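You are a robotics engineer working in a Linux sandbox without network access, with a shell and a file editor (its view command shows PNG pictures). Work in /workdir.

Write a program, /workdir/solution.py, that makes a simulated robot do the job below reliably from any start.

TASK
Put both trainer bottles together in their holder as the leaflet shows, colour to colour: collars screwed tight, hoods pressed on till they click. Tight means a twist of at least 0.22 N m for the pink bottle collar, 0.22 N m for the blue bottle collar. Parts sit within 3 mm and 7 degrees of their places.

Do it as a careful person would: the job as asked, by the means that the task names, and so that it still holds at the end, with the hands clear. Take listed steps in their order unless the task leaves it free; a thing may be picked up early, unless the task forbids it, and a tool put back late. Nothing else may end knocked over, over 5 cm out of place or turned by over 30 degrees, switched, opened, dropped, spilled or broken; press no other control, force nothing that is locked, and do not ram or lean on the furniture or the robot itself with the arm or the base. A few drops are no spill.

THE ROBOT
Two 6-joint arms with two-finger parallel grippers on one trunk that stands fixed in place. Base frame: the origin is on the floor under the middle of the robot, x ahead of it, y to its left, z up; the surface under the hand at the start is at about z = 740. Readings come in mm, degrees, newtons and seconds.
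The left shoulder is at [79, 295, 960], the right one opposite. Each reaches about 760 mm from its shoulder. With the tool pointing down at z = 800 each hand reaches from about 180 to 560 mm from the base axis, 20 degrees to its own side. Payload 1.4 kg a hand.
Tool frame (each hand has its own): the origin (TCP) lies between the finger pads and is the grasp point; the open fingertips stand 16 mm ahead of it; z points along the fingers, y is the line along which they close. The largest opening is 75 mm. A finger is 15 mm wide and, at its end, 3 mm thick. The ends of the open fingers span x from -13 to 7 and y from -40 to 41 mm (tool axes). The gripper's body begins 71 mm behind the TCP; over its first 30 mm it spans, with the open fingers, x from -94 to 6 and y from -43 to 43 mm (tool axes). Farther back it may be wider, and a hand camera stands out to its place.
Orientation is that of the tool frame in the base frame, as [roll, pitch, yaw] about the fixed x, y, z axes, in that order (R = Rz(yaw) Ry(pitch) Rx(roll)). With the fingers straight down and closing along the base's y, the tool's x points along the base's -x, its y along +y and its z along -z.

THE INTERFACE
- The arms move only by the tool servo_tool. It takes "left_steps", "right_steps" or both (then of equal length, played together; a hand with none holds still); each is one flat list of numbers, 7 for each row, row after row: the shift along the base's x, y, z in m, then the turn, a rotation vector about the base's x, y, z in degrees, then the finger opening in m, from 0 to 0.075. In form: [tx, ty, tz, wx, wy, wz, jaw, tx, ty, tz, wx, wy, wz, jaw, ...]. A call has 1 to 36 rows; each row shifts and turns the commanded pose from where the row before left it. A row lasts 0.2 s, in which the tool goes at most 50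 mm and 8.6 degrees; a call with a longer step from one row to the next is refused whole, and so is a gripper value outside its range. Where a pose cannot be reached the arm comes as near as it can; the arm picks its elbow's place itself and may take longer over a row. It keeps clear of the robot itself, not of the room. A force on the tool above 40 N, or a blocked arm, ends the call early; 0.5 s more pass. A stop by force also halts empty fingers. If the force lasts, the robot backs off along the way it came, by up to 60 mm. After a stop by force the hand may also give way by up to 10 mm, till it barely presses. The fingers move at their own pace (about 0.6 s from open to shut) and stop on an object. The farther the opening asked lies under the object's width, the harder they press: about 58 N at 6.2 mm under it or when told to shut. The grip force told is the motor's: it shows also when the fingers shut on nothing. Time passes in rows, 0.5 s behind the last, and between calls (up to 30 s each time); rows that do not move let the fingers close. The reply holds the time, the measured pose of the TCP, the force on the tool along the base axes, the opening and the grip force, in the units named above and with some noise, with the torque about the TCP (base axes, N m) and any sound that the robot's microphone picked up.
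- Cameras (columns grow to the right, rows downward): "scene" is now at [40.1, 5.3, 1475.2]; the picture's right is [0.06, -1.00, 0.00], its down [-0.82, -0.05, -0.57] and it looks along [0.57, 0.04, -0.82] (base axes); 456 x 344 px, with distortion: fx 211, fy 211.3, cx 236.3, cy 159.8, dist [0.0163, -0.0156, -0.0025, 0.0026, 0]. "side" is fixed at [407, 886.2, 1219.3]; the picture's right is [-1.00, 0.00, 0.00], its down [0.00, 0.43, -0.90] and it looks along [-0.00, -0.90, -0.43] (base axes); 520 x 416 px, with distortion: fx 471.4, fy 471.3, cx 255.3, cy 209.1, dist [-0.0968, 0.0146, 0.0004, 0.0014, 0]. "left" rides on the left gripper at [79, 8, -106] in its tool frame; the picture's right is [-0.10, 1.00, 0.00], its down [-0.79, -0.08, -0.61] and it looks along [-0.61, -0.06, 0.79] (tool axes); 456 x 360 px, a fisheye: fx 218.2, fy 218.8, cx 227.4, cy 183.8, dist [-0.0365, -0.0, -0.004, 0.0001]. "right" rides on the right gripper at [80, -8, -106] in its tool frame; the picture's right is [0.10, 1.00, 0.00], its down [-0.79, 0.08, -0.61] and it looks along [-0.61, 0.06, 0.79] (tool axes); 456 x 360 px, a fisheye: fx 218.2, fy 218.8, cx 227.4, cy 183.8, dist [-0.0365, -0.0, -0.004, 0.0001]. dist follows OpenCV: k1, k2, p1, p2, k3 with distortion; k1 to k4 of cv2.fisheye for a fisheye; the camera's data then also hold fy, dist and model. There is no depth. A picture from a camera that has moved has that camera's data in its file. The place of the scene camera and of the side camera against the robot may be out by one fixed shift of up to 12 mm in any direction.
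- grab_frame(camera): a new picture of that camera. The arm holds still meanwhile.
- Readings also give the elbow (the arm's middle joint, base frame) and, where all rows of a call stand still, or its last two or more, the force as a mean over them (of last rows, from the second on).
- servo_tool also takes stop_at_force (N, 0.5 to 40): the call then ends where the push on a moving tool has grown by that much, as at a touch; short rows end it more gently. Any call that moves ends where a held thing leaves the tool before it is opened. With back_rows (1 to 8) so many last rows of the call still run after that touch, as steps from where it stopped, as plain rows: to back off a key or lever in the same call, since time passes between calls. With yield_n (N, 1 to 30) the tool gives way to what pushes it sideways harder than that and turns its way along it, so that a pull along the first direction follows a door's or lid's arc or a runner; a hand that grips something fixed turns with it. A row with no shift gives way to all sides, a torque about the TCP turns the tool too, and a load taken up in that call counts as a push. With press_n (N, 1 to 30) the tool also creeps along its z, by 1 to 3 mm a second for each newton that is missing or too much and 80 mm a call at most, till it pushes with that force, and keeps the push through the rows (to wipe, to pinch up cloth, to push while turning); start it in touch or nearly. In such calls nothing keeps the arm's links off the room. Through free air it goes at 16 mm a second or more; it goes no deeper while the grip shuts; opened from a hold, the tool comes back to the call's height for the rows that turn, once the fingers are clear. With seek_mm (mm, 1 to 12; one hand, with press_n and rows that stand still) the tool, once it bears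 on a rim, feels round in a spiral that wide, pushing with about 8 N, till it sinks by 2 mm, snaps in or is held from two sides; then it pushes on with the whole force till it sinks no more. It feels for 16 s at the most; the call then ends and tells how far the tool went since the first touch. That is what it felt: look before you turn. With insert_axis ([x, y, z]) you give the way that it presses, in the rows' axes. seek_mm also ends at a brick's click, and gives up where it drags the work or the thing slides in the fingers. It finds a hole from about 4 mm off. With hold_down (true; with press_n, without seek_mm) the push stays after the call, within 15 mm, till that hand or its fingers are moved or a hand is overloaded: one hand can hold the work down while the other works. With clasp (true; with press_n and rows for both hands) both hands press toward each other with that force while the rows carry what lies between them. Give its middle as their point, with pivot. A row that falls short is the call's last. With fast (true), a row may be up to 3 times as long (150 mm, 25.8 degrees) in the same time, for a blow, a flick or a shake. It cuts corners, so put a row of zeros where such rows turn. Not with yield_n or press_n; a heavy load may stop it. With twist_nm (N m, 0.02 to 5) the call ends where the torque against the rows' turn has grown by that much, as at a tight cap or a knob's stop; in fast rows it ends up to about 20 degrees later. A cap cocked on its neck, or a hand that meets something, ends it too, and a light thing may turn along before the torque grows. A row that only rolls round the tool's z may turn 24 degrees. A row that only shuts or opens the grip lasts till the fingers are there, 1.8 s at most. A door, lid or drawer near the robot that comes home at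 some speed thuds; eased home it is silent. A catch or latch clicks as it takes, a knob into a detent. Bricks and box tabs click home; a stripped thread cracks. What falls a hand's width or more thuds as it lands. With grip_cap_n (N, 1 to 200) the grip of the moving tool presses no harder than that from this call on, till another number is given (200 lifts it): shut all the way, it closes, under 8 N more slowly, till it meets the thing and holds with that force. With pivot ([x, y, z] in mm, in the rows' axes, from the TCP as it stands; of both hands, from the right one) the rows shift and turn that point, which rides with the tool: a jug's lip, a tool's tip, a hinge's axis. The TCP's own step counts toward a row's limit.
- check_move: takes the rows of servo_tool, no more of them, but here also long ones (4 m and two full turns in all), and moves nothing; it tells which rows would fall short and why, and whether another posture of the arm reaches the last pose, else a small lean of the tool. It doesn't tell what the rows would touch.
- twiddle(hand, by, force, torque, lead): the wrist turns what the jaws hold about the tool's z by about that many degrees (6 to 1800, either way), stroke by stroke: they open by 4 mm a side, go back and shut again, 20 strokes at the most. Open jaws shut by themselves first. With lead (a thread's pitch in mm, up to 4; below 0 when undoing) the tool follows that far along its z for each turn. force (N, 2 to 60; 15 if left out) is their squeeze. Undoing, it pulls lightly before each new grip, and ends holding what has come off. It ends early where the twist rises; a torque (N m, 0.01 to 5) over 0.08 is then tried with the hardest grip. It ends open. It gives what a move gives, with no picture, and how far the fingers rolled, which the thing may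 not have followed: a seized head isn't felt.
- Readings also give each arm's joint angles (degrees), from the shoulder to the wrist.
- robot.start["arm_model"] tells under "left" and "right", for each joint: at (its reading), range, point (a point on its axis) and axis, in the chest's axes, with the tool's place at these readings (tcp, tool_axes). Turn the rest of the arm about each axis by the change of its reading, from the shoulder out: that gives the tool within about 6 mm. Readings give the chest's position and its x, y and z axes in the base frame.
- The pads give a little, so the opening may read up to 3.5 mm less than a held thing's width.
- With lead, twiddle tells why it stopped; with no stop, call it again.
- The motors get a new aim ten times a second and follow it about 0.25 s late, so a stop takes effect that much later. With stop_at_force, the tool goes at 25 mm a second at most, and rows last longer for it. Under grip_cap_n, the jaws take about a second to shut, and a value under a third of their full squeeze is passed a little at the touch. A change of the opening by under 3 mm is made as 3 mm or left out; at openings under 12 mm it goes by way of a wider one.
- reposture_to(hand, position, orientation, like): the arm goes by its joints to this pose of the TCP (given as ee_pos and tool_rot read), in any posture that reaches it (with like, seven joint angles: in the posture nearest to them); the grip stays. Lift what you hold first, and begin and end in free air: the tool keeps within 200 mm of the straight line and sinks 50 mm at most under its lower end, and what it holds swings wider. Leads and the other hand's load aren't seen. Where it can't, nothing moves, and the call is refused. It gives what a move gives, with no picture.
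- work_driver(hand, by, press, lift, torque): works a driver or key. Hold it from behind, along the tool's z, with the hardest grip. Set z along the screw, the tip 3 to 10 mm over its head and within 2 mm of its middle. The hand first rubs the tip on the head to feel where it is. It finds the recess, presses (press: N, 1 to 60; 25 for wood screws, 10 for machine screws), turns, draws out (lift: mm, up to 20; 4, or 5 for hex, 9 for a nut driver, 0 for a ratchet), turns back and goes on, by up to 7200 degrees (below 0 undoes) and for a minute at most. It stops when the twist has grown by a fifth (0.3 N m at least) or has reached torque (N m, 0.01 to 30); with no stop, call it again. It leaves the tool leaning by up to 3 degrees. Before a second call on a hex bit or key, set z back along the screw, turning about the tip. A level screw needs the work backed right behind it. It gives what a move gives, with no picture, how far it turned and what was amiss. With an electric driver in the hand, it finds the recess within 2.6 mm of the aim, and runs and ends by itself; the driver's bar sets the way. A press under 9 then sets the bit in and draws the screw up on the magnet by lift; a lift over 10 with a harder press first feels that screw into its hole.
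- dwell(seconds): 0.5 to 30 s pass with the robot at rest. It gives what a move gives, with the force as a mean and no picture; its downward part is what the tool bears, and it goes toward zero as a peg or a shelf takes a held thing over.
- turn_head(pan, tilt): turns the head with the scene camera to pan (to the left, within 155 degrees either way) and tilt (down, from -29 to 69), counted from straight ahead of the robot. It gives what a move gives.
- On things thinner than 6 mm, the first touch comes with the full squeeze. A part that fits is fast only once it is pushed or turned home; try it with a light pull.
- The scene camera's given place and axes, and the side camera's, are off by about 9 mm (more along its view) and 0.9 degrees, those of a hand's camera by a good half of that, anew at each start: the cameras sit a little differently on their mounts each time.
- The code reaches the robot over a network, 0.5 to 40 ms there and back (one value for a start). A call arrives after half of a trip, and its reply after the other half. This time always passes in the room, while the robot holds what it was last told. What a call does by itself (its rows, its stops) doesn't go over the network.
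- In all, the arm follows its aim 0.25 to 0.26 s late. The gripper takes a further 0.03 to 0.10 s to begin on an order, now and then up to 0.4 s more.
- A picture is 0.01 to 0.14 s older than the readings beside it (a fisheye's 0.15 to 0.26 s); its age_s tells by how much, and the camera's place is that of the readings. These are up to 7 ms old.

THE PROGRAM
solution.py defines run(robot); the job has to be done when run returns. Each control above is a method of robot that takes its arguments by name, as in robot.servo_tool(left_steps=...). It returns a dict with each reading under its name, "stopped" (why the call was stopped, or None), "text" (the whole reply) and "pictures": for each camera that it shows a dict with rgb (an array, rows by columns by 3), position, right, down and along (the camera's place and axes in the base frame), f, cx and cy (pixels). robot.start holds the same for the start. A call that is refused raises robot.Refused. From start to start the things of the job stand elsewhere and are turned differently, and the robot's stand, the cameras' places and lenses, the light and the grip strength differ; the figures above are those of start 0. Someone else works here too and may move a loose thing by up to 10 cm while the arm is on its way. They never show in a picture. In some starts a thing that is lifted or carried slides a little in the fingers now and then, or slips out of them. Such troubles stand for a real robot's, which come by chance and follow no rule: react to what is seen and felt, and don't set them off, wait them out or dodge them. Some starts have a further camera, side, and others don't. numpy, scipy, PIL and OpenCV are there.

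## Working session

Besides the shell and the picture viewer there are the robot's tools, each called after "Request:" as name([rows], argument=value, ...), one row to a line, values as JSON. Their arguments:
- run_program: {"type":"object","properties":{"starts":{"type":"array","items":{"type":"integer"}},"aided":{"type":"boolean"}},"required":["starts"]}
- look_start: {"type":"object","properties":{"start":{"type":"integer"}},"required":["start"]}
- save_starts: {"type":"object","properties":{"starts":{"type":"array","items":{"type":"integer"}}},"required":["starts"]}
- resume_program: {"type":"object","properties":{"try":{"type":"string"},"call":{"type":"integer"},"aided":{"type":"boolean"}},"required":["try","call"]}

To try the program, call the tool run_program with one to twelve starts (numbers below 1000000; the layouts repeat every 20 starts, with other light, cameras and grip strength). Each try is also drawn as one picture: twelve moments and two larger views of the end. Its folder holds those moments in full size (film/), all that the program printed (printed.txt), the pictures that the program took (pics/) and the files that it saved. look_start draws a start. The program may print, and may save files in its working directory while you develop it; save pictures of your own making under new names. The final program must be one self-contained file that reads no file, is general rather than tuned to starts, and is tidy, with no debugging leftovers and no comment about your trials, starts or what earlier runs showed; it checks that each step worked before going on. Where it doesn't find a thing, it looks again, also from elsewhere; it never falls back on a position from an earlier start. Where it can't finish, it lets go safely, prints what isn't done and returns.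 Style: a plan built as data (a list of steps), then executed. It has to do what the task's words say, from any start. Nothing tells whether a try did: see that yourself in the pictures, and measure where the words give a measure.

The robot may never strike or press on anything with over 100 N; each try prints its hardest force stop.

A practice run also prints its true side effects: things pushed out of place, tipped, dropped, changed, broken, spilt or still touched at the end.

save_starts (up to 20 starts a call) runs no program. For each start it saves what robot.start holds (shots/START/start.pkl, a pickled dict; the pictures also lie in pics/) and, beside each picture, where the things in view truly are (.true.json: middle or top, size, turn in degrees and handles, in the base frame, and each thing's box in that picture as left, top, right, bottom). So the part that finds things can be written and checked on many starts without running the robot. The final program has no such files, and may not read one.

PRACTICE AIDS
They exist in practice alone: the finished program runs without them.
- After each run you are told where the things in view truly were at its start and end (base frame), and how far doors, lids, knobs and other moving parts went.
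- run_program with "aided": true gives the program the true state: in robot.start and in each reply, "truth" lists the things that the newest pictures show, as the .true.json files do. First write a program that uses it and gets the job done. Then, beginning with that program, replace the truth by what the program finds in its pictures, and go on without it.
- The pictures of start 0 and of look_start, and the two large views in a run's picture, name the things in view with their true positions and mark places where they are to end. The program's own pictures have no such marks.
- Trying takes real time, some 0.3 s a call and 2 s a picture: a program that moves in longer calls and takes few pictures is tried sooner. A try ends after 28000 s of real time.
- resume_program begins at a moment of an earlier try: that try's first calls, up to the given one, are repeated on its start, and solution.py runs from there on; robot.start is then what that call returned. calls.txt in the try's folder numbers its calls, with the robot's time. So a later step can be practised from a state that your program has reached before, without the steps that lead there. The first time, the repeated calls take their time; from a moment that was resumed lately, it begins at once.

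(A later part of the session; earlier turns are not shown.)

```bash
cd /workdir; ls; ls dev runs; wc -l dev/*.py; cat dev/base.py dev/cam.py
```

```text
caltest.py
dev
errfit.py
errfit2.py
fingfit.py
fitk.py
kin.py
pics
runs
sfm.py
shapefit.py
shapefit2.py
shots
show.py
solution.py
start0
tl.py
up.py
v
dev:
__pycache__
base.py
calib.py
cam.py
track.py

runs:
002_start1
003_start1
004_start1
004_start9
005_start1
  106 dev/base.py
  105 dev/calib.py
   24 dev/cam.py
  137 dev/track.py
  372 total
import numpy as np, cv2, pickle, os
from scipy.spatial.transform import Rotation as Rot
UP=np.array([0,0,1.])
SIDE={'left':1,'right':-1}
def rx(a): c,s=np.cos(a),np.sin(a); return np.array([[1,0,0],[0,c,-s],[0,s,c]])
def ry(a): c,s=np.cos(a),np.sin(a); return np.array([[c,0,s],[0,1,0],[-s,0,c]])
def rz(a): c,s=np.cos(a),np.sin(a); return np.array([[c,-s,0],[s,c,0],[0,0,1]])
def expm(v): return cv2.Rodrigues(np.asarray(v,float))[0]
def logm(R): return Rot.from_matrix(R).as_rotvec()
LO=np.radians([-148,-88,2,-88,-88,-118]); HI=np.radians([148,118,175,88,88,118])
TCP=np.array([44,0,166.3])
def joints(hand,q):
    s=SIDE[hand]; return np.radians([-s*q[0],q[1],q[3],q[4],-s*(q[5]-90),-s*q[6]])
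def fk(hand,a,links=False):
    R=rz(a[0]); p0=np.array([60,300*SIDE[hand],960.]); p1=p0+R[:,0]*20; ax=[UP,R[:,1],R[:,1],R[:,1]]
    R=R@ry(a[1]); p2=p1+R[:,2]*264
    R=R@ry(a[2]); p3=p2+R@[-60,0,245]
    R=R@ry(a[3]); p4=p3+R[:,2]*74; ax.append(R[:,0])
    R=R@rx(a[4])@rz(a[5]); p=p4+R@TCP; ax.append(R[:,2])
    if links: return R,p,np.array([p0,p1,p2,p3,p4,p4]),np.array(ax)
    return R,p
def ik(hand,R,p):
    w=p-R@TCP-[60,300*SIDE[hand],960.]
    psi=np.arctan2(w[1],w[0]); L=rz(-psi)@R; z=L[:,2]
    phi=np.arctan2(z[0],z[2])%(2*np.pi); wy=-np.arcsin(np.clip(z[1],-1,1))
    M=rx(-wy)@ry(-phi)@L; roll=np.arctan2(M[1,0],M[0,0])
    r=np.hypot(w[0],w[1])-20-74*np.sin(phi); h=w[2]-74*np.cos(phi)
    l2=np.hypot(60,245); c=(r*r+h*h-264**2-l2**2)/(2*264*l2)
    if abs(c)>1: return None
    e=np.arccos(c); q2=np.arctan2(r,h)-np.arctan2(l2*np.sin(e),264+l2*np.cos(e)); q4=e+np.arctan2(60,245)
    return np.array([psi,q2,q4,phi-q2-q4,wy,roll])
def margin(a):
    if a is None: return -99
    lo=LO.copy(); lo[2]=np.radians(25)
    return np.degrees(min((a-lo).min(),(HI-a).min()))
def tool(yaw,tilt,lean=0):
    return rz(np.radians(yaw))@ry(np.radians(180-tilt))@rx(np.radians(lean))
class Bot:
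    def __init__(s,robot):
        s.robot=robot; s.r=robot.start; s.jaw={h:min(75,s.r[h+'_gripper_width']) for h in SIDE}; s.log=[]; s.truth=s.r.get('truth')
        for h in SIDE:
            if s.r[h+'_grip_force']>2: s.jaw[h]=0
            elif s.jaw[h]>74: s.jaw[h]=75
    def upd(s,r):
        s.r={**s.r,**r}; s.last=r
        if r.get('truth'): s.truth=r['truth']
        return r
    def pose(s,h): return Rot.from_euler('xyz',s.r[h+'_tool_rot'],degrees=True).as_matrix(),np.array(s.r[h+'_ee_pos'])
    def q(s,h): return joints(h,s.r[h+'_joint angles'])
    def play(s,h,poses,jaw=None,hold=1,**kw):
        if jaw is not None: s.jaw[h]=jaw
        R,p=s.pose(h); rows=[]
        for R1,p1 in poses:
            rows.append([*((p1-p)/1000),*np.degrees(logm(R1@R.T)),s.jaw[h]/1000]); R,p=R1,p1
        rows+=[[0]*6+[s.jaw[h]/1000]]*hold
        for i in range(0,len(rows),36):
            r=s.upd(s.robot.servo_tool(**{h+'_steps':[float(x) for row in rows[i:i+36] for x in row]},**kw))
            if r['stopped']: print('STOP',r['stopped']); break
        return r
    def line(s,h,R1,p1,step=25,**kw):
        R,p=s.pose(h); p1=np.array(p1,float); v=logm(R1@R.T)
        n=int(max(np.linalg.norm(p1-p)/step,np.degrees(np.linalg.norm(v))/6))+1
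        return s.play(h,[(expm(v*t)@R,p+(p1-p)*t) for t in np.arange(1,n+1)/n],**kw)
    def jmove(s,h,R1,p1,**kw):
        a0=ik(h,*s.pose(h)); a1=ik(h,R1,np.array(p1,float))
        if a0 is None: a0=s.q(h)
        n=int(np.degrees(abs(a1-a0).max())/3)+1
        while True:
            P=[fk(h,a0+(a1-a0)*t) for t in np.arange(0,n+1)/n]
            if all(np.linalg.norm(b[1]-a[1])<40 and np.degrees(np.linalg.norm(logm(b[0]@a[0].T)))<7 for a,b in zip(P,P[1:])): break
            n+=2
        return s.play(h,P[1:],**kw)
    def snap(s,cam,tag=''):
        r=s.robot.grab_frame(camera=cam)
        if r.get('truth'): s.truth=r['truth']
        pic=r['pictures'][cam]
        s.log.append(dict(cam=cam,tag=tag,pic=pic,r={k:v for k,v in s.r.items() if k not in('pictures','truth','text','arm_model')},truth=s.truth))
        return pic
    def save(s): pickle.dump(s.log,open('log.pkl','wb'))
    def thing(s,name,near=None):
        T=[t for t in s.truth if name in t['name']]
        if near is not None: T.sort(key=lambda t:np.linalg.norm(np.array(t['centre'])[:2]-near[:2]))
        return T[0]
class TBot(Bot):
    """true-frame moves through calibrated arms"""
    def tpose(s,h):
        from calib import read_joints
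        return s.arms[h].tool(read_joints(s.r,h))
    def toread(s,h,R,p):
        a=s.arms[h].joints_for(R,np.array(p,float))
        assert a is not None and margin(a)>0,('unreachable',h,p,None if a is None else np.degrees(a))
        return fk(h,a)
    def tline(s,h,R,p,fine=0,**kw):
        T=s.toread(h,R,p); r=s.line(h,*T,**kw)
        for _ in range(fine):
            if np.linalg.norm(s.pose(h)[1]-T[1])<.6: break
            r=s.line(h,*T)
        return r
    def tjmove(s,h,R,p,**kw): return s.jmove(h,*s.toread(h,R,p),**kw)
    def camto(s,h,target,az,el,dist,off=0):
        Rm,pm=s.arms[h].mount(); R=tool(az,53-el+off)
        d=rz(np.radians(az))@ry(np.radians(el))@[1,0,0]
        return R,np.array(target)-d*dist-R@pm
def P(*a):
    np.set_printoptions(precision=1,suppress=True,linewidth=190)
    with open('out.txt','a') as f: print(*a,file=f)
import numpy as np, cv2
class Lens:
    def __init__(s,pic):
        s.f=np.array([pic['f'],pic.get('fy',pic['f'])]); s.c=np.array([pic['cx'],pic['cy']]); s.d=np.array(pic.get('dist',np.zeros(5)),float); s.fish=pic.get('model')=='fisheye'
    def project(s,X):
        X=np.asarray(X,float); d=s.d
        if s.fish:
            r=np.hypot(X[...,0],X[...,1])+1e-9; t=np.arctan2(r,X[...,2]); t2=t*t
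            return X[...,:2]*(t*(1+t2*(d[0]+t2*(d[1]+t2*(d[2]+t2*d[3]))))/r)[...,None]*s.f+s.c
        z=np.maximum(X[...,2],1e-3); x=X[...,0]/z; y=X[...,1]/z; r2=np.minimum(x*x+y*y,3); k=1+r2*(d[0]+r2*(d[1]+r2*d[4]))
        return np.stack([x*k+2*d[2]*x*y+d[3]*(r2+2*x*x),y*k+d[2]*(r2+2*y*y)+2*d[3]*x*y],-1)*s.f+s.c
    def rays(s,uv):
        m=(np.asarray(uv,float)-s.c)/s.f; d=s.d
        if s.fish:
            r=np.linalg.norm(m,axis=-1)+1e-12; t=r.copy()
            for _ in range(8):
                t2=np.minimum(t*t,2.2); t=r/(1+t2*(d[0]+t2*(d[1]+t2*(d[2]+t2*d[3]))))
            return np.concatenate([m*(np.sin(t)/r)[...,None],np.cos(t)[...,None]],-1)
        X=np.concatenate([m,np.ones(m.shape[:-1]+(1,))],-1)
        for _ in range(8): X[...,:2]+=m-(s.project(X)-s.c)/s.f
        return X/np.linalg.norm(X,axis=-1,keepdims=True)
def campose(pic):
    R=np.array([pic['right'],pic['down'],pic['along']],float).T; u,_,v=np.linalg.svd(R)
    return u@v,np.array(pic['position'],float)
```

```bash
cd /workdir; cat dev/calib.py dev/track.py
```

```text
from base import *
from cam import *
FINGER_FRONT=7.1
FINGER_OUTER=([15,5,-4,-12,-20,-35,-50,-62,-72],[2.5,4.3,5.86,7.49,10.86,17.18,23.35,27.5,28])
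FINGER_BACK=([15,5,-5,-15,-25,-35,-45,-72],[-4.33,-13.78,-20.77,-27.12,-33.64,-40.49,-48.12,-80])
def knots(table,z): return np.interp(-np.asarray(z,float),-np.array(table[0],float),table[1])
def read_pose(r,h): return Rot.from_euler('xyz',r[h+'_tool_rot'],degrees=True).as_matrix(),np.array(r[h+'_ee_pos'],float)
def read_joints(r,h):
    a=joints(h,r[h+'_joint angles']); b=ik(h,*read_pose(r,h))
    return b if b is not None and abs(a-b).max()<0.003 else a
def gravity(h,a):
    R,p,pts,ax=fk(h,a,True)
    com=np.array([(pts[1]+pts[2])/2,(pts[2]+pts[3])/2,(pts[3]+pts[4])/2,pts[4],pts[4]+R[:,2]*80]); w=np.array([14.4,9.6,4.6,3.9,6.9])
    return np.array([0]+[np.cross(w[j-1:]@(com[j-1:]-pts[j])/1000,-UP)@ax[j] for j in range(1,6)])
def profiles(img,U,n,t):
    G=(U[:,None]+n[:,None]*t[:,None]).astype(np.float32)
    return cv2.remap(img,G[...,0],G[...,1],cv2.INTER_CUBIC,borderMode=cv2.BORDER_REPLICATE)
def peak(score,d):
    k=score[:,1:-1].argmax(1)+1; i=np.arange(len(k)); a,b,c=d[i,k-1],d[i,k],d[i,k+1]
    return k,np.clip(.5*(a-c)/np.minimum(a-2*b+c,-1e-3),-1,1)
class Arm:
    SIGMA=np.r_[np.radians([2,2,2,3,3,3]),np.radians([.45]*3),[6.]*3,np.radians([.08,.12,.4,.4])]
    MEAN=np.r_[np.zeros(12),np.radians([.05,.08,.3,.3])]
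    def __init__(s,h,start):
        s.h=h; s.x=s.MEAN.copy(); s.mean=s.MEAN.copy(); s.info=np.diag(s.SIGMA**-2.)
        pic=start['pictures'][h]; s.lens=Lens(pic); Rt,pt=read_pose(start,h); Rc,pc=campose(pic); s.Rm=Rt.T@Rc; s.pm=Rt.T@(pc-pt)
    def bend(s,a,x=None):
        x=s.x if x is None else x
        return x[:6]+np.r_[0,x[12:],0]*gravity(s.h,a)
    def tool(s,a,x=None): return fk(s.h,a+s.bend(a,x))
    def mount(s,x=None):
        x=s.x if x is None else x
        return expm(x[6:9])@s.Rm,s.pm+x[9:12]
    def camera(s,a,x=None):
        R,p=s.tool(a,x); Rm,pm=s.mount(x); return R@Rm,p+R@pm
    def joints_for(s,R,p):
        a=ik(s.h,R,p)
        return None if a is None else a-s.bend(a-s.x[:6])
    def fit_mount(s,shots):
        """shots: (rgb, jaw)"""
        zo=np.linspace(13,-48,40); zi=np.linspace(13,-40,24)
        def outline(x,jaw):
            R,c=s.mount(x); U=[];N=[]
            for g in(1,-1):
                o=s.lens.project((np.c_[FINGER_FRONT+0*zo,g*(jaw/2+knots(FINGER_OUTER,zo)),zo]-c)@R)
                i=s.lens.project((np.c_[knots(FINGER_BACK,zi),g*jaw/2+0*zi,zi]-c)@R)
                tip=s.lens.project((np.array([[FINGER_FRONT,g*(jaw/2+1.25),15.5]]*4)-c)@R)
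                for u,out in((o,g),(i,-g)):
                    t=np.gradient(u,axis=0); n=np.c_[t[:,1],-t[:,0]]; U.append(u); N.append(n*np.sign(n[:,:1])*out)
                U.append(tip); N.append(tip-(o[3]+i[2])/2)
            N=np.concatenate(N); return np.concatenate(U),N/np.linalg.norm(N,axis=1,keepdims=True)
        grey=[rgb.astype(np.float32).mean(2) for rgb,_ in shots]; x=s.MEAN.copy(); P=np.diag(s.SIGMA[6:12]**-2.)
        for reach in(26,22,18,12,8,5,3,2,2,2):
            H=np.zeros((6,6)); b=np.zeros(6); good=[]
            for g,(_,jaw) in zip(grey,shots):
                U,n=outline(x,jaw); t=np.arange(-reach-3,reach+3.01,.5); I=profiles(g,U,n,t)
                d=I[:,7:-5]-I[:,5:-7]; sc=d*(I[:,2:-10]<np.median(g[270:290,200:250])+45); k,sub=peak(sc,d); off=t[6:-6][k]+.5*sub
                w=np.clip((sc[np.arange(len(k)),k]-8)/30,0,1)/(1+(off/(reach/4))**2)
                J=np.array([((outline(x+np.eye(16)[j]*1e-4,jaw)[0]-U)*n).sum(1)/1e-4 for j in range(6,12)]).T
                H+=J.T@(J*w[:,None]); b+=J.T@(w*off); good.append(w)
            k=1/len(shots)/.5**2; x[6:12]+=np.linalg.solve(H*k+P,b*k-P@x[6:12])
        s.x[6:12]=s.mean[6:12]=x[6:12]; s.info[6:12,6:12]=H*k+P
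        return np.mean(good)
    def gripper_mask(s,jaw,shape,grow=1):
        R,c=s.mount(); m=np.zeros(shape,np.uint8); z=np.linspace(16,-72,23)
        for g in(1,-1):
            ring=np.r_[np.c_[FINGER_FRONT+0*z,g*(jaw/2+knots(FINGER_OUTER,z)),z],np.c_[knots(FINGER_BACK,z),g*jaw/2+0*z,z][::-1]]
            inner=np.r_[ring[:23],np.c_[FINGER_FRONT+0*z,g*jaw/2+0*z,z][::-1]]
            for poly in(ring,inner): cv2.fillPoly(m,[np.round(s.lens.project((poly-c)@R)*8).astype(np.int32)],1,shift=3)
        y=np.linspace(-70,70,15); top=s.lens.project((np.c_[0*y+FINGER_FRONT,y,0*y-58]-c)@R)
        cv2.fillPoly(m,[np.r_[top,[[top[-1,0],shape[0]],[top[0,0],shape[0]]]].astype(np.int32)],1)
        return cv2.dilate(m,np.ones((2*grow+1,2*grow+1),np.uint8))>0
def features(rgb,arm,jaw):
    g=cv2.cvtColor(rgb,cv2.COLOR_RGB2GRAY); v,u=np.indices(g.shape)
    free=~arm.gripper_mask(jaw,g.shape,6)&(np.hypot(u-arm.lens.c[0],v-arm.lens.c[1])<220)
    k,d=cv2.SIFT_create(contrastThreshold=0.015).detectAndCompute(g,free.astype(np.uint8))
    ok=np.array([x.size<10 for x in k]); uv=np.array([x.pt for x in k])[ok]-.25; d=d[ok]
    return arm.lens.rays(uv),np.sqrt(d/d.sum(1,keepdims=True))
def calibrate(arms,views):
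    """views: (hand, joints, rays, descriptors)"""
    I,J,A,B=[],[],[],[]
    for i,(_,_,ra,da) in enumerate(views):
        for j,(_,_,rb,db) in enumerate(views[:i]):
            S=da@db.T; k=S.argmax(1); two=np.partition(S,-2,axis=1)[:,-2:]
            ok=(S.argmax(0)[k]==np.arange(len(k)))&(1-two[:,1]<.6*(1-two[:,0]))
            if ok.sum()>12: I+=[i]*ok.sum(); J+=[j]*ok.sum(); A.append(ra[ok]); B.append(rb[k[ok]])
    I,J,A,B=np.array(I),np.array(J),np.concatenate(A),np.concatenate(B); n=len(views); names=list(arms); D=np.zeros((n,6)); N=32+6*n
    for scale,loose in((15,0),(10,0),(8,0),(5,0),(4,0),(3,0),(2,0),(2,0),(1.5,1),(1,1),(1,1),(.7,1),(.7,1),(.6,1),(.6,1),(.6,1)):
        R=np.zeros((n,3,3)); C=np.zeros((n,3)); G=np.zeros((6*n,N)); G[:,32:]=np.eye(6*n)
        for i,(h,a,_,_) in enumerate(views):
            arm=arms[h]; R0,C0=arm.camera(a); R[i]=expm(D[i,:3])@R0; C[i]=C0+D[i,3:]
            for k in range(16):
                R1,C1=arm.camera(a,arm.x+np.eye(16)[k]*1e-4); G[6*i:6*i+6,16*names.index(h)+k]=np.r_[logm(R1@R0.T),C1-C0]/1e-4
        a=np.einsum('nij,nj->ni',R[I],A); b=np.einsum('nij,nj->ni',R[J],B); t=C[I]-C[J]
        ta,tb,tt=[(t*v).sum(1,keepdims=True) for v in(a,b,t)]; den=np.sqrt(2*tt-ta**2-tb**2)+1e-6; r=(t*np.cross(a,b)).sum(1,keepdims=True)/den; f=r/den
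        dt=np.cross(a,b)-f*(2*t-ta*a-tb*b); M=np.zeros((len(I),n,6)); k=np.arange(len(I))
        M[k,I]=np.c_[np.cross(a,np.cross(b,t))+f*ta*np.cross(a,t),dt]/den; M[k,J]=np.c_[np.cross(b,np.cross(t,a))+f*tb*np.cross(b,t),-dt]/den
        M=218*M.reshape(len(I),-1); r=218*r[:,0]; w=(tt[:,0]>25**2)*(den[:,0]**2>.1*tt[:,0])/(1+(r/scale)**2)**(1+.5*loose)/(2*scale)**2
        H=G.T@(M.T@(M*w[:,None]))@G; g=G.T@(M.T@(w*r)); P=np.tile(np.r_[[np.radians(.08)]*3,[.4]*3]**-2.,n)*(1 if loose else 100)
        H[32:,32:]+=np.diag(P); g[32:]+=P*D.ravel()
        for k,h in enumerate(names):
            z=slice(16*k,16*k+16); H[z,z]+=arms[h].info; g[z]+=arms[h].info@(arms[h].x-arms[h].mean)
        dx=-np.linalg.solve(H,g); D+=dx[32:].reshape(n,6)
        for k,h in enumerate(names): arms[h].x+=dx[16*k:16*k+16]
    return D,r,np.linalg.inv(H)[:32,:32]
from calib import *
class Shape:
    """A turned part: closed profile (r, z, coloured), counter-clockwise, plus optional handle tubes."""
    def __init__(s,profile,tube=None,tube_r=0):
        P=np.array(profile,float); s.P=P[:,:2]; s.paint=P[:,2].astype(int) if P.shape[1]>2 else np.ones(len(P),int)
        d=np.roll(s.P,-1,0)-s.P; s.len=np.linalg.norm(d,axis=1); s.d=d; s.n=np.c_[d[:,1],-d[:,0]]/s.len[:,None]
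        s.tube=None if tube is None else np.array(tube,float); s.tube_r=tube_r
        ext=s.P if tube is None else np.r_[s.P,s.tube+[tube_r,-tube_r]]
        s.lo,s.hi,s.r=ext[:,1].min(),ext[:,1].max(),ext[:,0].max(); s.mid=np.array([0,0,(s.lo+s.hi)/2]); s.rad=np.hypot(s.r,(s.hi-s.lo)/2)+1
        s._grid=None
    def grids(s):
        if s._grid is None:
            g=np.zeros((int((s.hi-s.lo+4)*4),int((s.r+2)*4)),np.uint8); cell=lambda p:np.round((p-[0,s.lo-2])*4).astype(np.int32)
            cv2.fillPoly(g,[cell(s.P)],1)
            for a,b,c in zip(s.P,s.P+s.d,s.paint): cv2.line(g,cell(a),cell(b),1 if c>0 else 2,1)
            if (s.paint<=0).any(): g[g>0]=2
            t=None
            if s.tube is not None:
                t=np.ones_like(g); cv2.polylines(t,[cell(s.tube)],False,0); t=cv2.distanceTransform(t,cv2.DIST_L2,5)/4
            s._grid=g,t
        return s._grid
    def solid(s,X):
        g,t=s.grids(); iz=np.clip(((X[...,2]-s.lo+2)*4+.5).astype(int),0,g.shape[0]-1); col=lambda r:np.minimum((r*4+.5).astype(int),g.shape[1]-1)
        out=g[iz,col(np.hypot(X[...,0],X[...,1]))]
        return out if t is None else out|(np.hypot(t[iz,col(abs(X[...,0]))],X[...,1])<s.tube_r)
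    def outline(s,C,step=2.):
        """Edge points seen from C (own frame): points, outward normals of the coloured side, kind (1 coloured, 0 white, 2 paint border)."""
        X,N,K=[],[],[]; rho=np.hypot(C[0],C[1])+1e-9; a0=np.arctan2(C[1],C[0])
        def ring(r,z,nr,nz,a): return np.c_[r*np.cos(a),r*np.sin(a),z+0*a],np.c_[nr*np.cos(a),nr*np.sin(a),nz+0*a]
        for i,(r,z) in enumerate(s.P):
            n0,n1,p0,p1=s.n[i-1],s.n[i],s.paint[i-1],s.paint[i]
            if r>1 and min(p0,p1)>=0:
                a=np.linspace(0,2*np.pi,int(2*np.pi*r/step)+3,endpoint=False); u=rho*np.cos(a)-r; f0,f1=n0[0]*u+n0[1]*(C[2]-z),n1[0]*u+n1[1]*(C[2]-z)
                if p0!=p1: keep=(f0>0)&(f1>0); m=s.d[i]/s.len[i] if p0 else -s.d[i-1]/s.len[i-1]; kind=2
                else: keep=(f0*f1<0)&(n0[0]*n1[1]-n0[1]*n1[0]>0); m=n0+n1; kind=p0
                x,n=ring(r,z,m[0],m[1],a[keep]+a0); X.append(x); K+=[kind]*len(x)
                t=np.c_[-x[:,1],x[:,0],0*x[:,0]]; v=np.cross(t,x-C); N.append(v*np.sign((v*n).sum(1,keepdims=True)))
            if abs(n1[0])>.05 and p1>=0 and max(r,r+s.d[i,0])>1:
                c=(r-n1[1]*(C[2]-z)/n1[0])/rho
                if abs(c)<1:
                    m=max(1,int(s.len[i]/step+.5)); q=s.P[i]+s.d[i]*((np.arange(m)+.5)/m)[:,None]
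                    for g in(1,-1): x,n=ring(q[:,0],q[:,1],*n1,np.full(m,a0+g*np.arccos(c))); X.append(x); N.append(n); K+=[p1]*m
        if s.tube is not None:
            for a,b in zip(s.tube,s.tube[1:]):
                m=max(1,int(np.linalg.norm(b-a)/step/1.5+.5)); q=a+(b-a)*((np.arange(m)+.5)/m)[:,None]
                for g in(1,-1):
                    x=np.c_[g*q[:,0],0*q[:,0],q[:,1]]; n=np.cross([g*(b-a)[0],0,(b-a)[1]],x-C); n/=np.linalg.norm(n,axis=1,keepdims=True)
                    X+=[x+n*s.tube_r,x-n*s.tube_r]; N+=[n,-n]; K+=[1]*2*m
        N=np.concatenate(N); return np.concatenate(X),N/np.linalg.norm(N,axis=1,keepdims=True),np.array(K)
DIM=dict(collar=[25.5,18,23.5,24.5,16,21.3],hood=[25.5,18,24,21.5,16,8,44],teat=[20,2.5,16.5,10,14.5,9.8,5.5,28,5.5,38],straw=[3.6,20.3,85.5,88,7.2,98],
         ring=[26,20.5,6,4.8,41,1,47,-4,52,-17,50,-37,42,-52],bottle=[26,66.4,78.6,88.3,94,20,112.3,17.5,26.9],well=[32.4,27.8,28,6])
def make(kind,v):
    if kind=='collar': return Shape([(v[5],0),(v[0],0),(v[0],v[1]),(v[2],v[1]),(v[2],v[3]),(v[4],v[3]),(v[4],20),(v[5],20)])
    if kind=='hood': return Shape([(0,0),(v[0],0),(v[0],v[1]),(v[2],28),(v[3],35),(v[4],40.5),(v[5],v[6]-1),(0,v[6])])
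    if kind=='teat': return Shape([(0,0),(v[0],0),(v[0],v[1]),(v[2],v[1]),(v[2],v[3]),(v[4],17),(v[5],22),(v[6],v[7]),(v[8],v[9]),(0,v[9])])
    if kind=='straw': return Shape([(0,0,-1),(v[0],0,-1),(v[0],44,-1),(v[0],46,1),(v[0],v[2],1),(v[1],v[2],1),(v[1],v[3],1),(v[4],v[3],1),(v[4],v[5],1),(0,v[5],-1)])
    if kind=='ring': return Shape([(v[1],0),(v[0],0),(v[0],v[2]),(v[1],v[2])],[(29,v[5]+1)]+list(np.reshape(v[4:],(-1,2))),v[3])
    if kind=='bottle': return Shape([(0,0,0),(v[0]-1,0,0),(v[0],2,0),(v[8],v[1],1),(v[8],v[2],0),(v[0],v[3],0),(v[5],v[4],0),(v[5],v[6],0),(v[7],v[6],0),(v[7],90,-1),(0,90,-1)])
    if kind=='well': return Shape([(v[1],v[3]),(v[0],v[3]),(v[0],v[2]),(v[1],v[2])])
SHAPES={k:make(k,v) for k,v in DIM.items()}
GAM=float(os.environ.get('GAM',1)); LUM=float(os.environ.get('LUM',1))
HUE=dict(pink=np.array([.7,-.7,0]),blue=np.array([-.7,0,.7]),green=np.array([-.55,.8,-.25]),yellow=np.array([.55,.25,-.8]))
def tint(I,colour):
    """How surely pixels have the colour, 0 to 1."""
    r,g,b=I[...,0],I[...,1],I[...,2]; t=r+g+b+45
    if colour=='pink': v=np.minimum((r-g-.6*np.maximum(g-b,0))/t/.075,2-10*(g-b)/t)
    elif colour=='blue': v=(b-r)/t/.07
    elif colour=='green': v=(g-np.maximum(r,b))/t/.055
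    else: v=np.minimum((np.minimum(r,g)-b)/t/.075,(r-g)/t/.02+.5)
    return v
class Part:
    def __init__(s,kind,colour,p,R=None):
        s.kind,s.colour,s.p,s.R=kind,colour,np.array(p,float),np.eye(3) if R is None else R
    @property
    def shape(s): return SHAPES[s.kind]
def hits(part,C,D):
    """Distance along the unit rays D from C to the part and what is met there (1 colour, 2 white)."""
    sh=part.shape; c=(C-part.p)@part.R; d=D@part.R; t0=d@(sh.mid-c); near=np.linalg.norm(c+d*t0[:,None]-sh.mid,axis=1)<sh.rad
    T=np.full(len(D),np.inf); what=np.zeros(len(D),int)
    if near.any():
        t=(t0[near,None]+np.arange(-sh.rad,sh.rad,.9)).astype(np.float32); m=sh.solid(c.astype(np.float32)+d[near,None].astype(np.float32)*t[...,None]); k=(m>0).argmax(1); i=np.arange(len(k))
        what[near]=m[i,k]; T[near]=np.where(m[i,k]>0,t[i,k],np.inf)
    return T,what
def visible(part,view,others,step=None):
    """The part's edge points that show in the view, in the part's frame."""
    C=view.C; dist=np.linalg.norm(part.p+part.R@part.shape.mid-C); X,N,K=part.shape.outline((C-part.p)@part.R,step or max(1.5,dist/110))
    W=(X+N*max(.8,dist/200))@part.R.T+part.p; U=view.project(W); ok=view.shows(U); idx=np.nonzero(ok)[0]
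    D=W[idx]-C; far=np.linalg.norm(D,axis=1); D/=far[:,None]
    for o in [part]+[o for o in others if o is not part]:
        T,what=hits(o,C,D); same=(what==1)&(o.colour==part.colour)
        ok[idx[(T<far-np.where(K[idx]==2,8 if o is part else 0,0))|(same&(K[idx]==1))|((what==2)&(K[idx]==0))]]=False
    return X[ok],N[ok],K[ok]
class View:
    def __init__(s,rgb,lens,R,C,mask=None):
        s.img=rgb.astype(np.float32); s.lens=lens; s.R=R; s.C=C; s.mask=np.zeros(rgb.shape[:2],bool) if mask is None else mask
        if lens.fish: v,u=np.indices(s.mask.shape); s.mask=s.mask|(np.hypot(u-lens.c[0],v-lens.c[1])>220)
    def project(s,W): return s.lens.project((W-s.C)@s.R)
    def shows(s,U):
        h,w=s.mask.shape; ok=(U>3).all(1)&(U[:,0]<w-4)&(U[:,1]<h-4); i=np.round(U[ok]).astype(int); ok[ok]=~s.mask[i[:,1],i[:,0]]; return ok
def edges(part,view,pts,reach):
    """Offsets (px) from the points to the picture's edges, their weights and the offsets' change with a shift of each point."""
    X,N,K=pts; W=X@part.R.T+part.p; U=view.project(W); G=np.stack([view.project(W+e*.1)-U for e in np.eye(3)],-1)*10
    Nw=N@part.R.T; t=np.einsum('nij,nj->ni',G,np.cross(Nw,W-view.C)); n=np.c_[t[:,1],-t[:,0]]; n/=np.linalg.norm(n,axis=1,keepdims=True)+1e-12
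    n*=np.sign(np.einsum('ni,nij,nj->n',n,G,Nw))[:,None]
    t=np.arange(-reach-3,reach+3.01,.5); along=n[:,::-1]*[.7,-.7]; I=(profiles(view.img,U+along,n,t)+profiles(view.img,U-along,n,t))/2
    Q=np.maximum(I,0)**GAM/150**(GAM-1)/GAM
    g=(Q[:,7:-5]-Q[:,5:-7]+.5*(Q[:,8:-4]-Q[:,4:-8]))/2; c=tint(I,part.colour); white=(K==0)[:,None]
    full=np.linalg.norm(g,axis=2); hue=np.maximum(-g@HUE[part.colour],0); d=np.where(white,full,LUM*full+(1-LUM)*3*hue)
    ins=np.maximum(np.maximum(c[:,4:-8],c[:,2:-10]),c[:,:-12]); out=np.minimum(c[:,9:-3],c[:,11:-1])
    gate=np.clip(2.5*(ins-out)-.5,0,1)*np.clip(3*ins-1,0,1)*np.clip(2-2*out,0,1)
    gate=np.where(white,(I[:,3:-9].min(2)>.8*I[:,3:-9].max(2))*(ins<.5),gate)
    top=np.ones(d.shape); top[:,1:-1]=(d[:,1:-1]>=d[:,2:])&(d[:,1:-1]>=d[:,:-2]); sc=np.sqrt(d)*gate*top/(1+(t[6:-6]/reach/1.3)**2)
    k,sub=peak(sc,d); i=np.arange(len(k)); off=t[6:-6][k]+.5*sub
    w=gate[i,k]*top[i,k]*np.clip((d[i,k]-4)/16,0,1)*np.where(white[:,0],.3,1)
    return off,w,np.einsum('ni,nij->nj',n,G),W,U,n
def draw(view,parts,sc=3,reach=2):
    im=cv2.resize(view.img[:,:,::-1].astype(np.uint8),None,fx=sc,fy=sc,interpolation=cv2.INTER_CUBIC)
    for p in parts:
        pts=visible(p,view,parts)
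        if len(pts[0])<3: continue
        off,w,_,_,U,n=edges(p,view,pts,reach)
        for u,m,o,k in zip(U,n,off,w):
            cv2.circle(im,tuple(np.round((u+.5)*sc-.5).astype(int)),1,(0,0,0) if k>.1 else (0,255,255),-1)
            if k>.1 and abs(o)>.6: cv2.line(im,tuple(np.round((u+.5)*sc-.5).astype(int)),tuple(np.round((u+m*o+.5)*sc-.5).astype(int)),(0,0,255),1)
    return im
def truth_parts(T):
    out=[]
    for t in T:
        n=t['name']; c=np.array(t['centre']); z=t['foot_top_z']; R=rz(np.radians(t['yaw'])); col='pink' if 'pink' in n else 'blue'; f=np.r_[c[:2],z[0]]
        if 'holder' in n: out+=[Part('well','pink',f-R[:,0]*65),Part('well','blue',f+R[:,0]*65)]
        elif 'collar' in n: out.append(Part('collar',col,f))
        elif 'hood' in n: out.append(Part('hood',col,f))
        elif 'wide teat' in n: out.append(Part('teat','yellow',f))
        elif 'straw' in n: out.append(Part('straw','green',f))
        elif 'ring' in n: out.append(Part('ring',col,f+[0,0,57],R))
        elif 'trainer bottle' in n and 'leaf' not in n: out.append(Part('bottle',col,f))
    return out
```

```bash
cd /workdir; cat solution.py; cat tl.py up.py show.py 2>/dev/null || (ls *.py dev/*.py)
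```

```text
import sys; sys.path.insert(0,'/workdir/dev')
from calib import *
def run(robot):
    b=TBot(robot); b.arms,_=pickle.load(open('/workdir/runs/004_start1/cal.pkl','rb'))
    tr={n:np.array(b.thing(n,np.array([400,400]))['centre']) for n in('pink bottle collar','pink teat hood','wide teat','vent straw','pink handle ring','pink trainer')}
    h='left'; o='right'
    for n,z,yaw,tilt,cap in(('pink bottle collar',760,0,15,20),('pink teat hood',762,0,15,15),('wide teat',779,0,15,8),('vent straw',838,0,15,15),('pink handle ring',806,50,0,15),('pink trainer',822,0,15,20)):
        p=np.r_[tr[n][:2],z]; R=tool(yaw,tilt); jaw=75 if z not in(779,838) else 40
        top=880 if z==806 else 930; b.tjmove(h,tool(0,15),np.r_[p[:2],930]); b.tjmove(h,R,np.r_[p[:2],top],jaw=jaw); b.tline(h,R,p+[0,0,50],fine=1); b.snap(h,n+' above')
        b.tline(h,R,p,fine=2,step=10); b.snap(h,n+' at'); P(n,b.tpose(h)[1]-p)
        b.play(h,[],jaw=0,hold=8,grip_cap_n=cap); P('  grip',b.r[h+'_gripper_width'],b.r[h+'_grip_force'],b.r[h+'_contact_force'])
        b.tline(h,R,np.r_[p[:2],top],step=12); b.snap(h,n+' held'); P('  ',b.thing(n,p),b.tpose(h)[1])
        S=np.array([380,80,970]); Rs=tool(-40,15)
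        b.tjmove(h,tool(0,15),np.r_[p[:2],970]); b.tjmove(h,Rs,S)
        for el,dz in((25,0),(0,0),(-22,0)):
            c=S+[0,0,{'vent straw':-20,'pink trainer':5}.get(n,-10)]
            Rc,pc=b.camto(o,c,65,el,215)
            b.tjmove(o,Rc,pc,jaw=75); b.snap(o,n+' side')
        P('  ',b.thing(n,S),b.tpose(h)[1],b.r[h+'_gripper_width'])
        b.tjmove(o,*b.camto(o,c,65,25,270))
        b.tjmove(h,tool(0,15),np.r_[p[:2],950]); b.tjmove(h,R,np.r_[p[:2],top]); b.tline(h,R,p+[0,0,15+45*(z==838)],fine=2); b.tline(h,R,p+[0,0,1],step=5); b.play(h,[],jaw=jaw,hold=4); b.tline(h,R,np.r_[p[:2],top]); b.tjmove(h,tool(0,15),np.r_[p[:2],930])
        b.save()
import json,glob,pickle,numpy as np
def truth(s):
    out={}
    for f in glob.glob(f'shots/{s}/pics/*.true.json'):
        for t in json.load(open(f))['things']:
            k=(t['name'],tuple(t['centre']))
            out[k]=t
    return list(out.values())
if __name__=='__main__':
  for s in range(20):
    d=pickle.load(open(f'shots/{s}/start.pkl','rb'))
    print('==',s,list(d['pictures']),d['left_ee_pos'],d['right_ee_pos'],d['head pan, tilt'],d['chest position'])
    T=sorted(truth(s),key=lambda t:t['name'])
    print('; '.join(f"{t['name'].replace('bottle ','').replace('trainer ','')} {[int(x) for x in t['centre']]} {int(t['yaw'])}" for t in T))
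import sys,cv2,numpy as np
# usage: up.py out scale cols [crop=x0,y0,x1,y1] [rot] files...
out=sys.argv[1]; sc=float(sys.argv[2]); cols=int(sys.argv[3]); crop=None; rot=False; ims=[]
for a in sys.argv[4:]:
    if a.startswith('crop='): crop=[int(x) for x in a[5:].split(',')] if a[5:] else None; continue
    if a=='rot': rot=not rot; continue
    im=cv2.imread(a)
    if crop: im=im[crop[1]:crop[3],crop[0]:crop[2]]
    if rot: im=im[::-1,::-1]
    im=cv2.resize(im,None,fx=sc,fy=sc,interpolation=cv2.INTER_CUBIC)
    cv2.putText(im,a.split('/')[-1][:-4],(3,14),0,0.5,(0,255,255),1)
    ims.append(im)
H=max(i.shape[0] for i in ims);W=max(i.shape[1] for i in ims)
rows=(len(ims)+cols-1)//cols
o=np.zeros((rows*H,cols*W,3),np.uint8)
for k,i in enumerate(ims): o[k//cols*H:k//cols*H+i.shape[0],k%cols*W:k%cols*W+i.shape[1]]=i
cv2.imwrite(out,o)
import sys,pickle,cv2,numpy as np,re
# show.py run regex scale cols x0,y0,x1,y1
L=pickle.load(open(f'{sys.argv[1]}/log.pkl','rb')); sc=float(sys.argv[3]); cols=int(sys.argv[4]); c=[int(x) for x in sys.argv[5].split(',')] if len(sys.argv)>5 else [0,0,456,360]
ims=[]
for i,e in enumerate(L):
    if re.search(sys.argv[2],f"{i}:{e['cam']}:{e['tag']}"):
        im=e['pic']['rgb'][c[1]:c[3],c[0]:c[2],::-1]
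        if e['cam'] in('left','right'): im=im[::-1,::-1]
        im=cv2.resize(im,None,fx=sc,fy=sc,interpolation=cv2.INTER_CUBIC); cv2.putText(im,f"{i} {e['cam'][0]} {e['tag']}",(3,14),0,0.5,(0,255,255),1); ims.append(im)
H=max(i.shape[0] for i in ims);W=max(i.shape[1] for i in ims); rows=(len(ims)+cols-1)//cols
o=np.zeros((rows*H,cols*W,3),np.uint8)
for k,i in enumerate(ims): o[k//cols*H:k//cols*H+i.shape[0],k%cols*W:k%cols*W+i.shape[1]]=i
cv2.imwrite('v/a.png',o)
```

```bash
cd /workdir; ls start0/pics shots/1/pics runs/005_start1 runs/005_start1/film; cat runs/005_start1/out.txt; python3 show.py runs/005_start1 'side' 1.3 3 | head
```

```text
runs/005_start1:
calls.txt
film
film.png
log.pkl
out.txt
pics
printed.txt
solution.py

runs/005_start1/film:
00_0s.png
01_18s.png
02_47s.png
03_69s.png
04_89s.png
05_109s.png
06_139s.png
07_168s.png
08_204s.png
09_241s.png
10_301s.png
11_339s.png

shots/1/pics:
000_left.json
000_left.png
000_left.true.json
000_right.json
000_right.png
000_right.true.json
000_scene.json
000_scene.png
000_scene.true.json
000_side.json
000_side.png
000_side.true.json

start0/pics:
000_left.json
000_left.png
000_right.json
000_right.png
000_scene.json
000_scene.png
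000_side.json
000_side.png
pink bottle collar [ 0.9 -0.5  0.3]
  grip 51.1 16.3 [0.0, 0.5, 0.1]
   {'name': 'pink bottle collar', 'centre': [361.0, 286.0, 926.0], 'size': [52.0, 51.0, 25.0], 'yaw': -93.0, 'tilt': 0, 'foot_top_z': [913.0, 938.0]} [364.8 274.3 929.9]
   {'name': 'pink bottle collar', 'centre': [380.0, 94.0, 967.0], 'size': [52.0, 51.0, 25.0], 'yaw': -132.0, 'tilt': 2, 'foot_top_z': [953.0, 980.0]} [379.3  83.5 970.3] 51.1
pink teat hood [ 5.2  4.4 -0.8]
  grip 0.2 0.1 [0.7, 0.7, -0.2]
   {'name': 'pink teat hood', 'centre': [396.0, 382.0, 766.0], 'size': [54.0, 52.0, 44.0], 'yaw': -91.0, 'tilt': 0, 'foot_top_z': [744.0, 788.0]} [364.2 376.  928.6]
   {'name': 'pink teat hood', 'centre': [396.0, 382.0, 766.0], 'size': [54.0, 52.0, 44.0], 'yaw': -91.0, 'tilt': 0, 'foot_top_z': [744.0, 788.0]} [376.3  82.5 969.3] 0.0
wide teat [ 0.5  0.3 -0.2]
  grip 0.0 10.2 [0.3, -0.2, -0.4]
   {'name': 'wide teat', 'centre': [442.0, 319.0, 764.0], 'size': [39.0, 39.0, 40.0], 'yaw': -94.0, 'tilt': 0, 'foot_top_z': [744.0, 784.0]} [428.1 322.  928.5]
   {'name': 'wide teat', 'centre': [442.0, 319.0, 764.0], 'size': [39.0, 39.0, 40.0], 'yaw': -94.0, 'tilt': 0, 'foot_top_z': [744.0, 784.0]} [378.3  82.8 969.5] 0.0
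vent straw [ 0.1 -0.3 -0.8]
  grip 0.0 30.9 [0.1, -0.9, -0.2]
   {'name': 'vent straw', 'centre': [433.0, 436.0, 793.0], 'size': [41.0, 41.0, 98.0], 'yaw': -83.0, 'tilt': 0, 'foot_top_z': [744.0, 841.0]} [412.2 438.5 929.5]
   {'name': 'vent straw', 'centre': [433.0, 436.0, 793.0], 'size': [41.0, 41.0, 98.0], 'yaw': -83.0, 'tilt': 0, 'foot_top_z': [744.0, 841.0]} [380.2  82.6 968.5] 0.0
pink handle ring [-1.3 -1.1 29.7]
  grip 0.0 40.9 [0.1, 3.3, 13.4]
   {'name': 'pink handle ring', 'centre': [521.0, 369.0, 777.0], 'size': [117.0, 51.0, 63.0], 'yaw': -96.0, 'tilt': 0, 'foot_top_z': [746.0, 809.0]} [502.8 392.  868.6]
   {'name': 'pink handle ring', 'centre': [521.0, 369.0, 777.0], 'size': [117.0, 51.0, 63.0], 'yaw': -96.0, 'tilt': 0, 'foot_top_z': [746.0, 809.0]} [378.   81.7 970.5] 0.0
pink trainer [ 12.8 -18.1  26.3]
  grip 0.0 40.6 [-0.2, 0.8, 1.5]
   {'name': 'pink trainer bottle', 'centre': [533.0, 229.0, 800.0], 'size': [54.0, 54.0, 112.0], 'yaw': -95.0, 'tilt': 0, 'foot_top_z': [744.0, 856.0]} [499.9 270.5 925.9]
   {'name': 'pink trainer bottle', 'centre': [533.0, 229.0, 800.0], 'size': [54.0, 54.0, 112.0], 'yaw': -95.0, 'tilt': 0, 'foot_top_z': [744.0, 856.0]} [380.5  83.3 971.6] 0.0
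```

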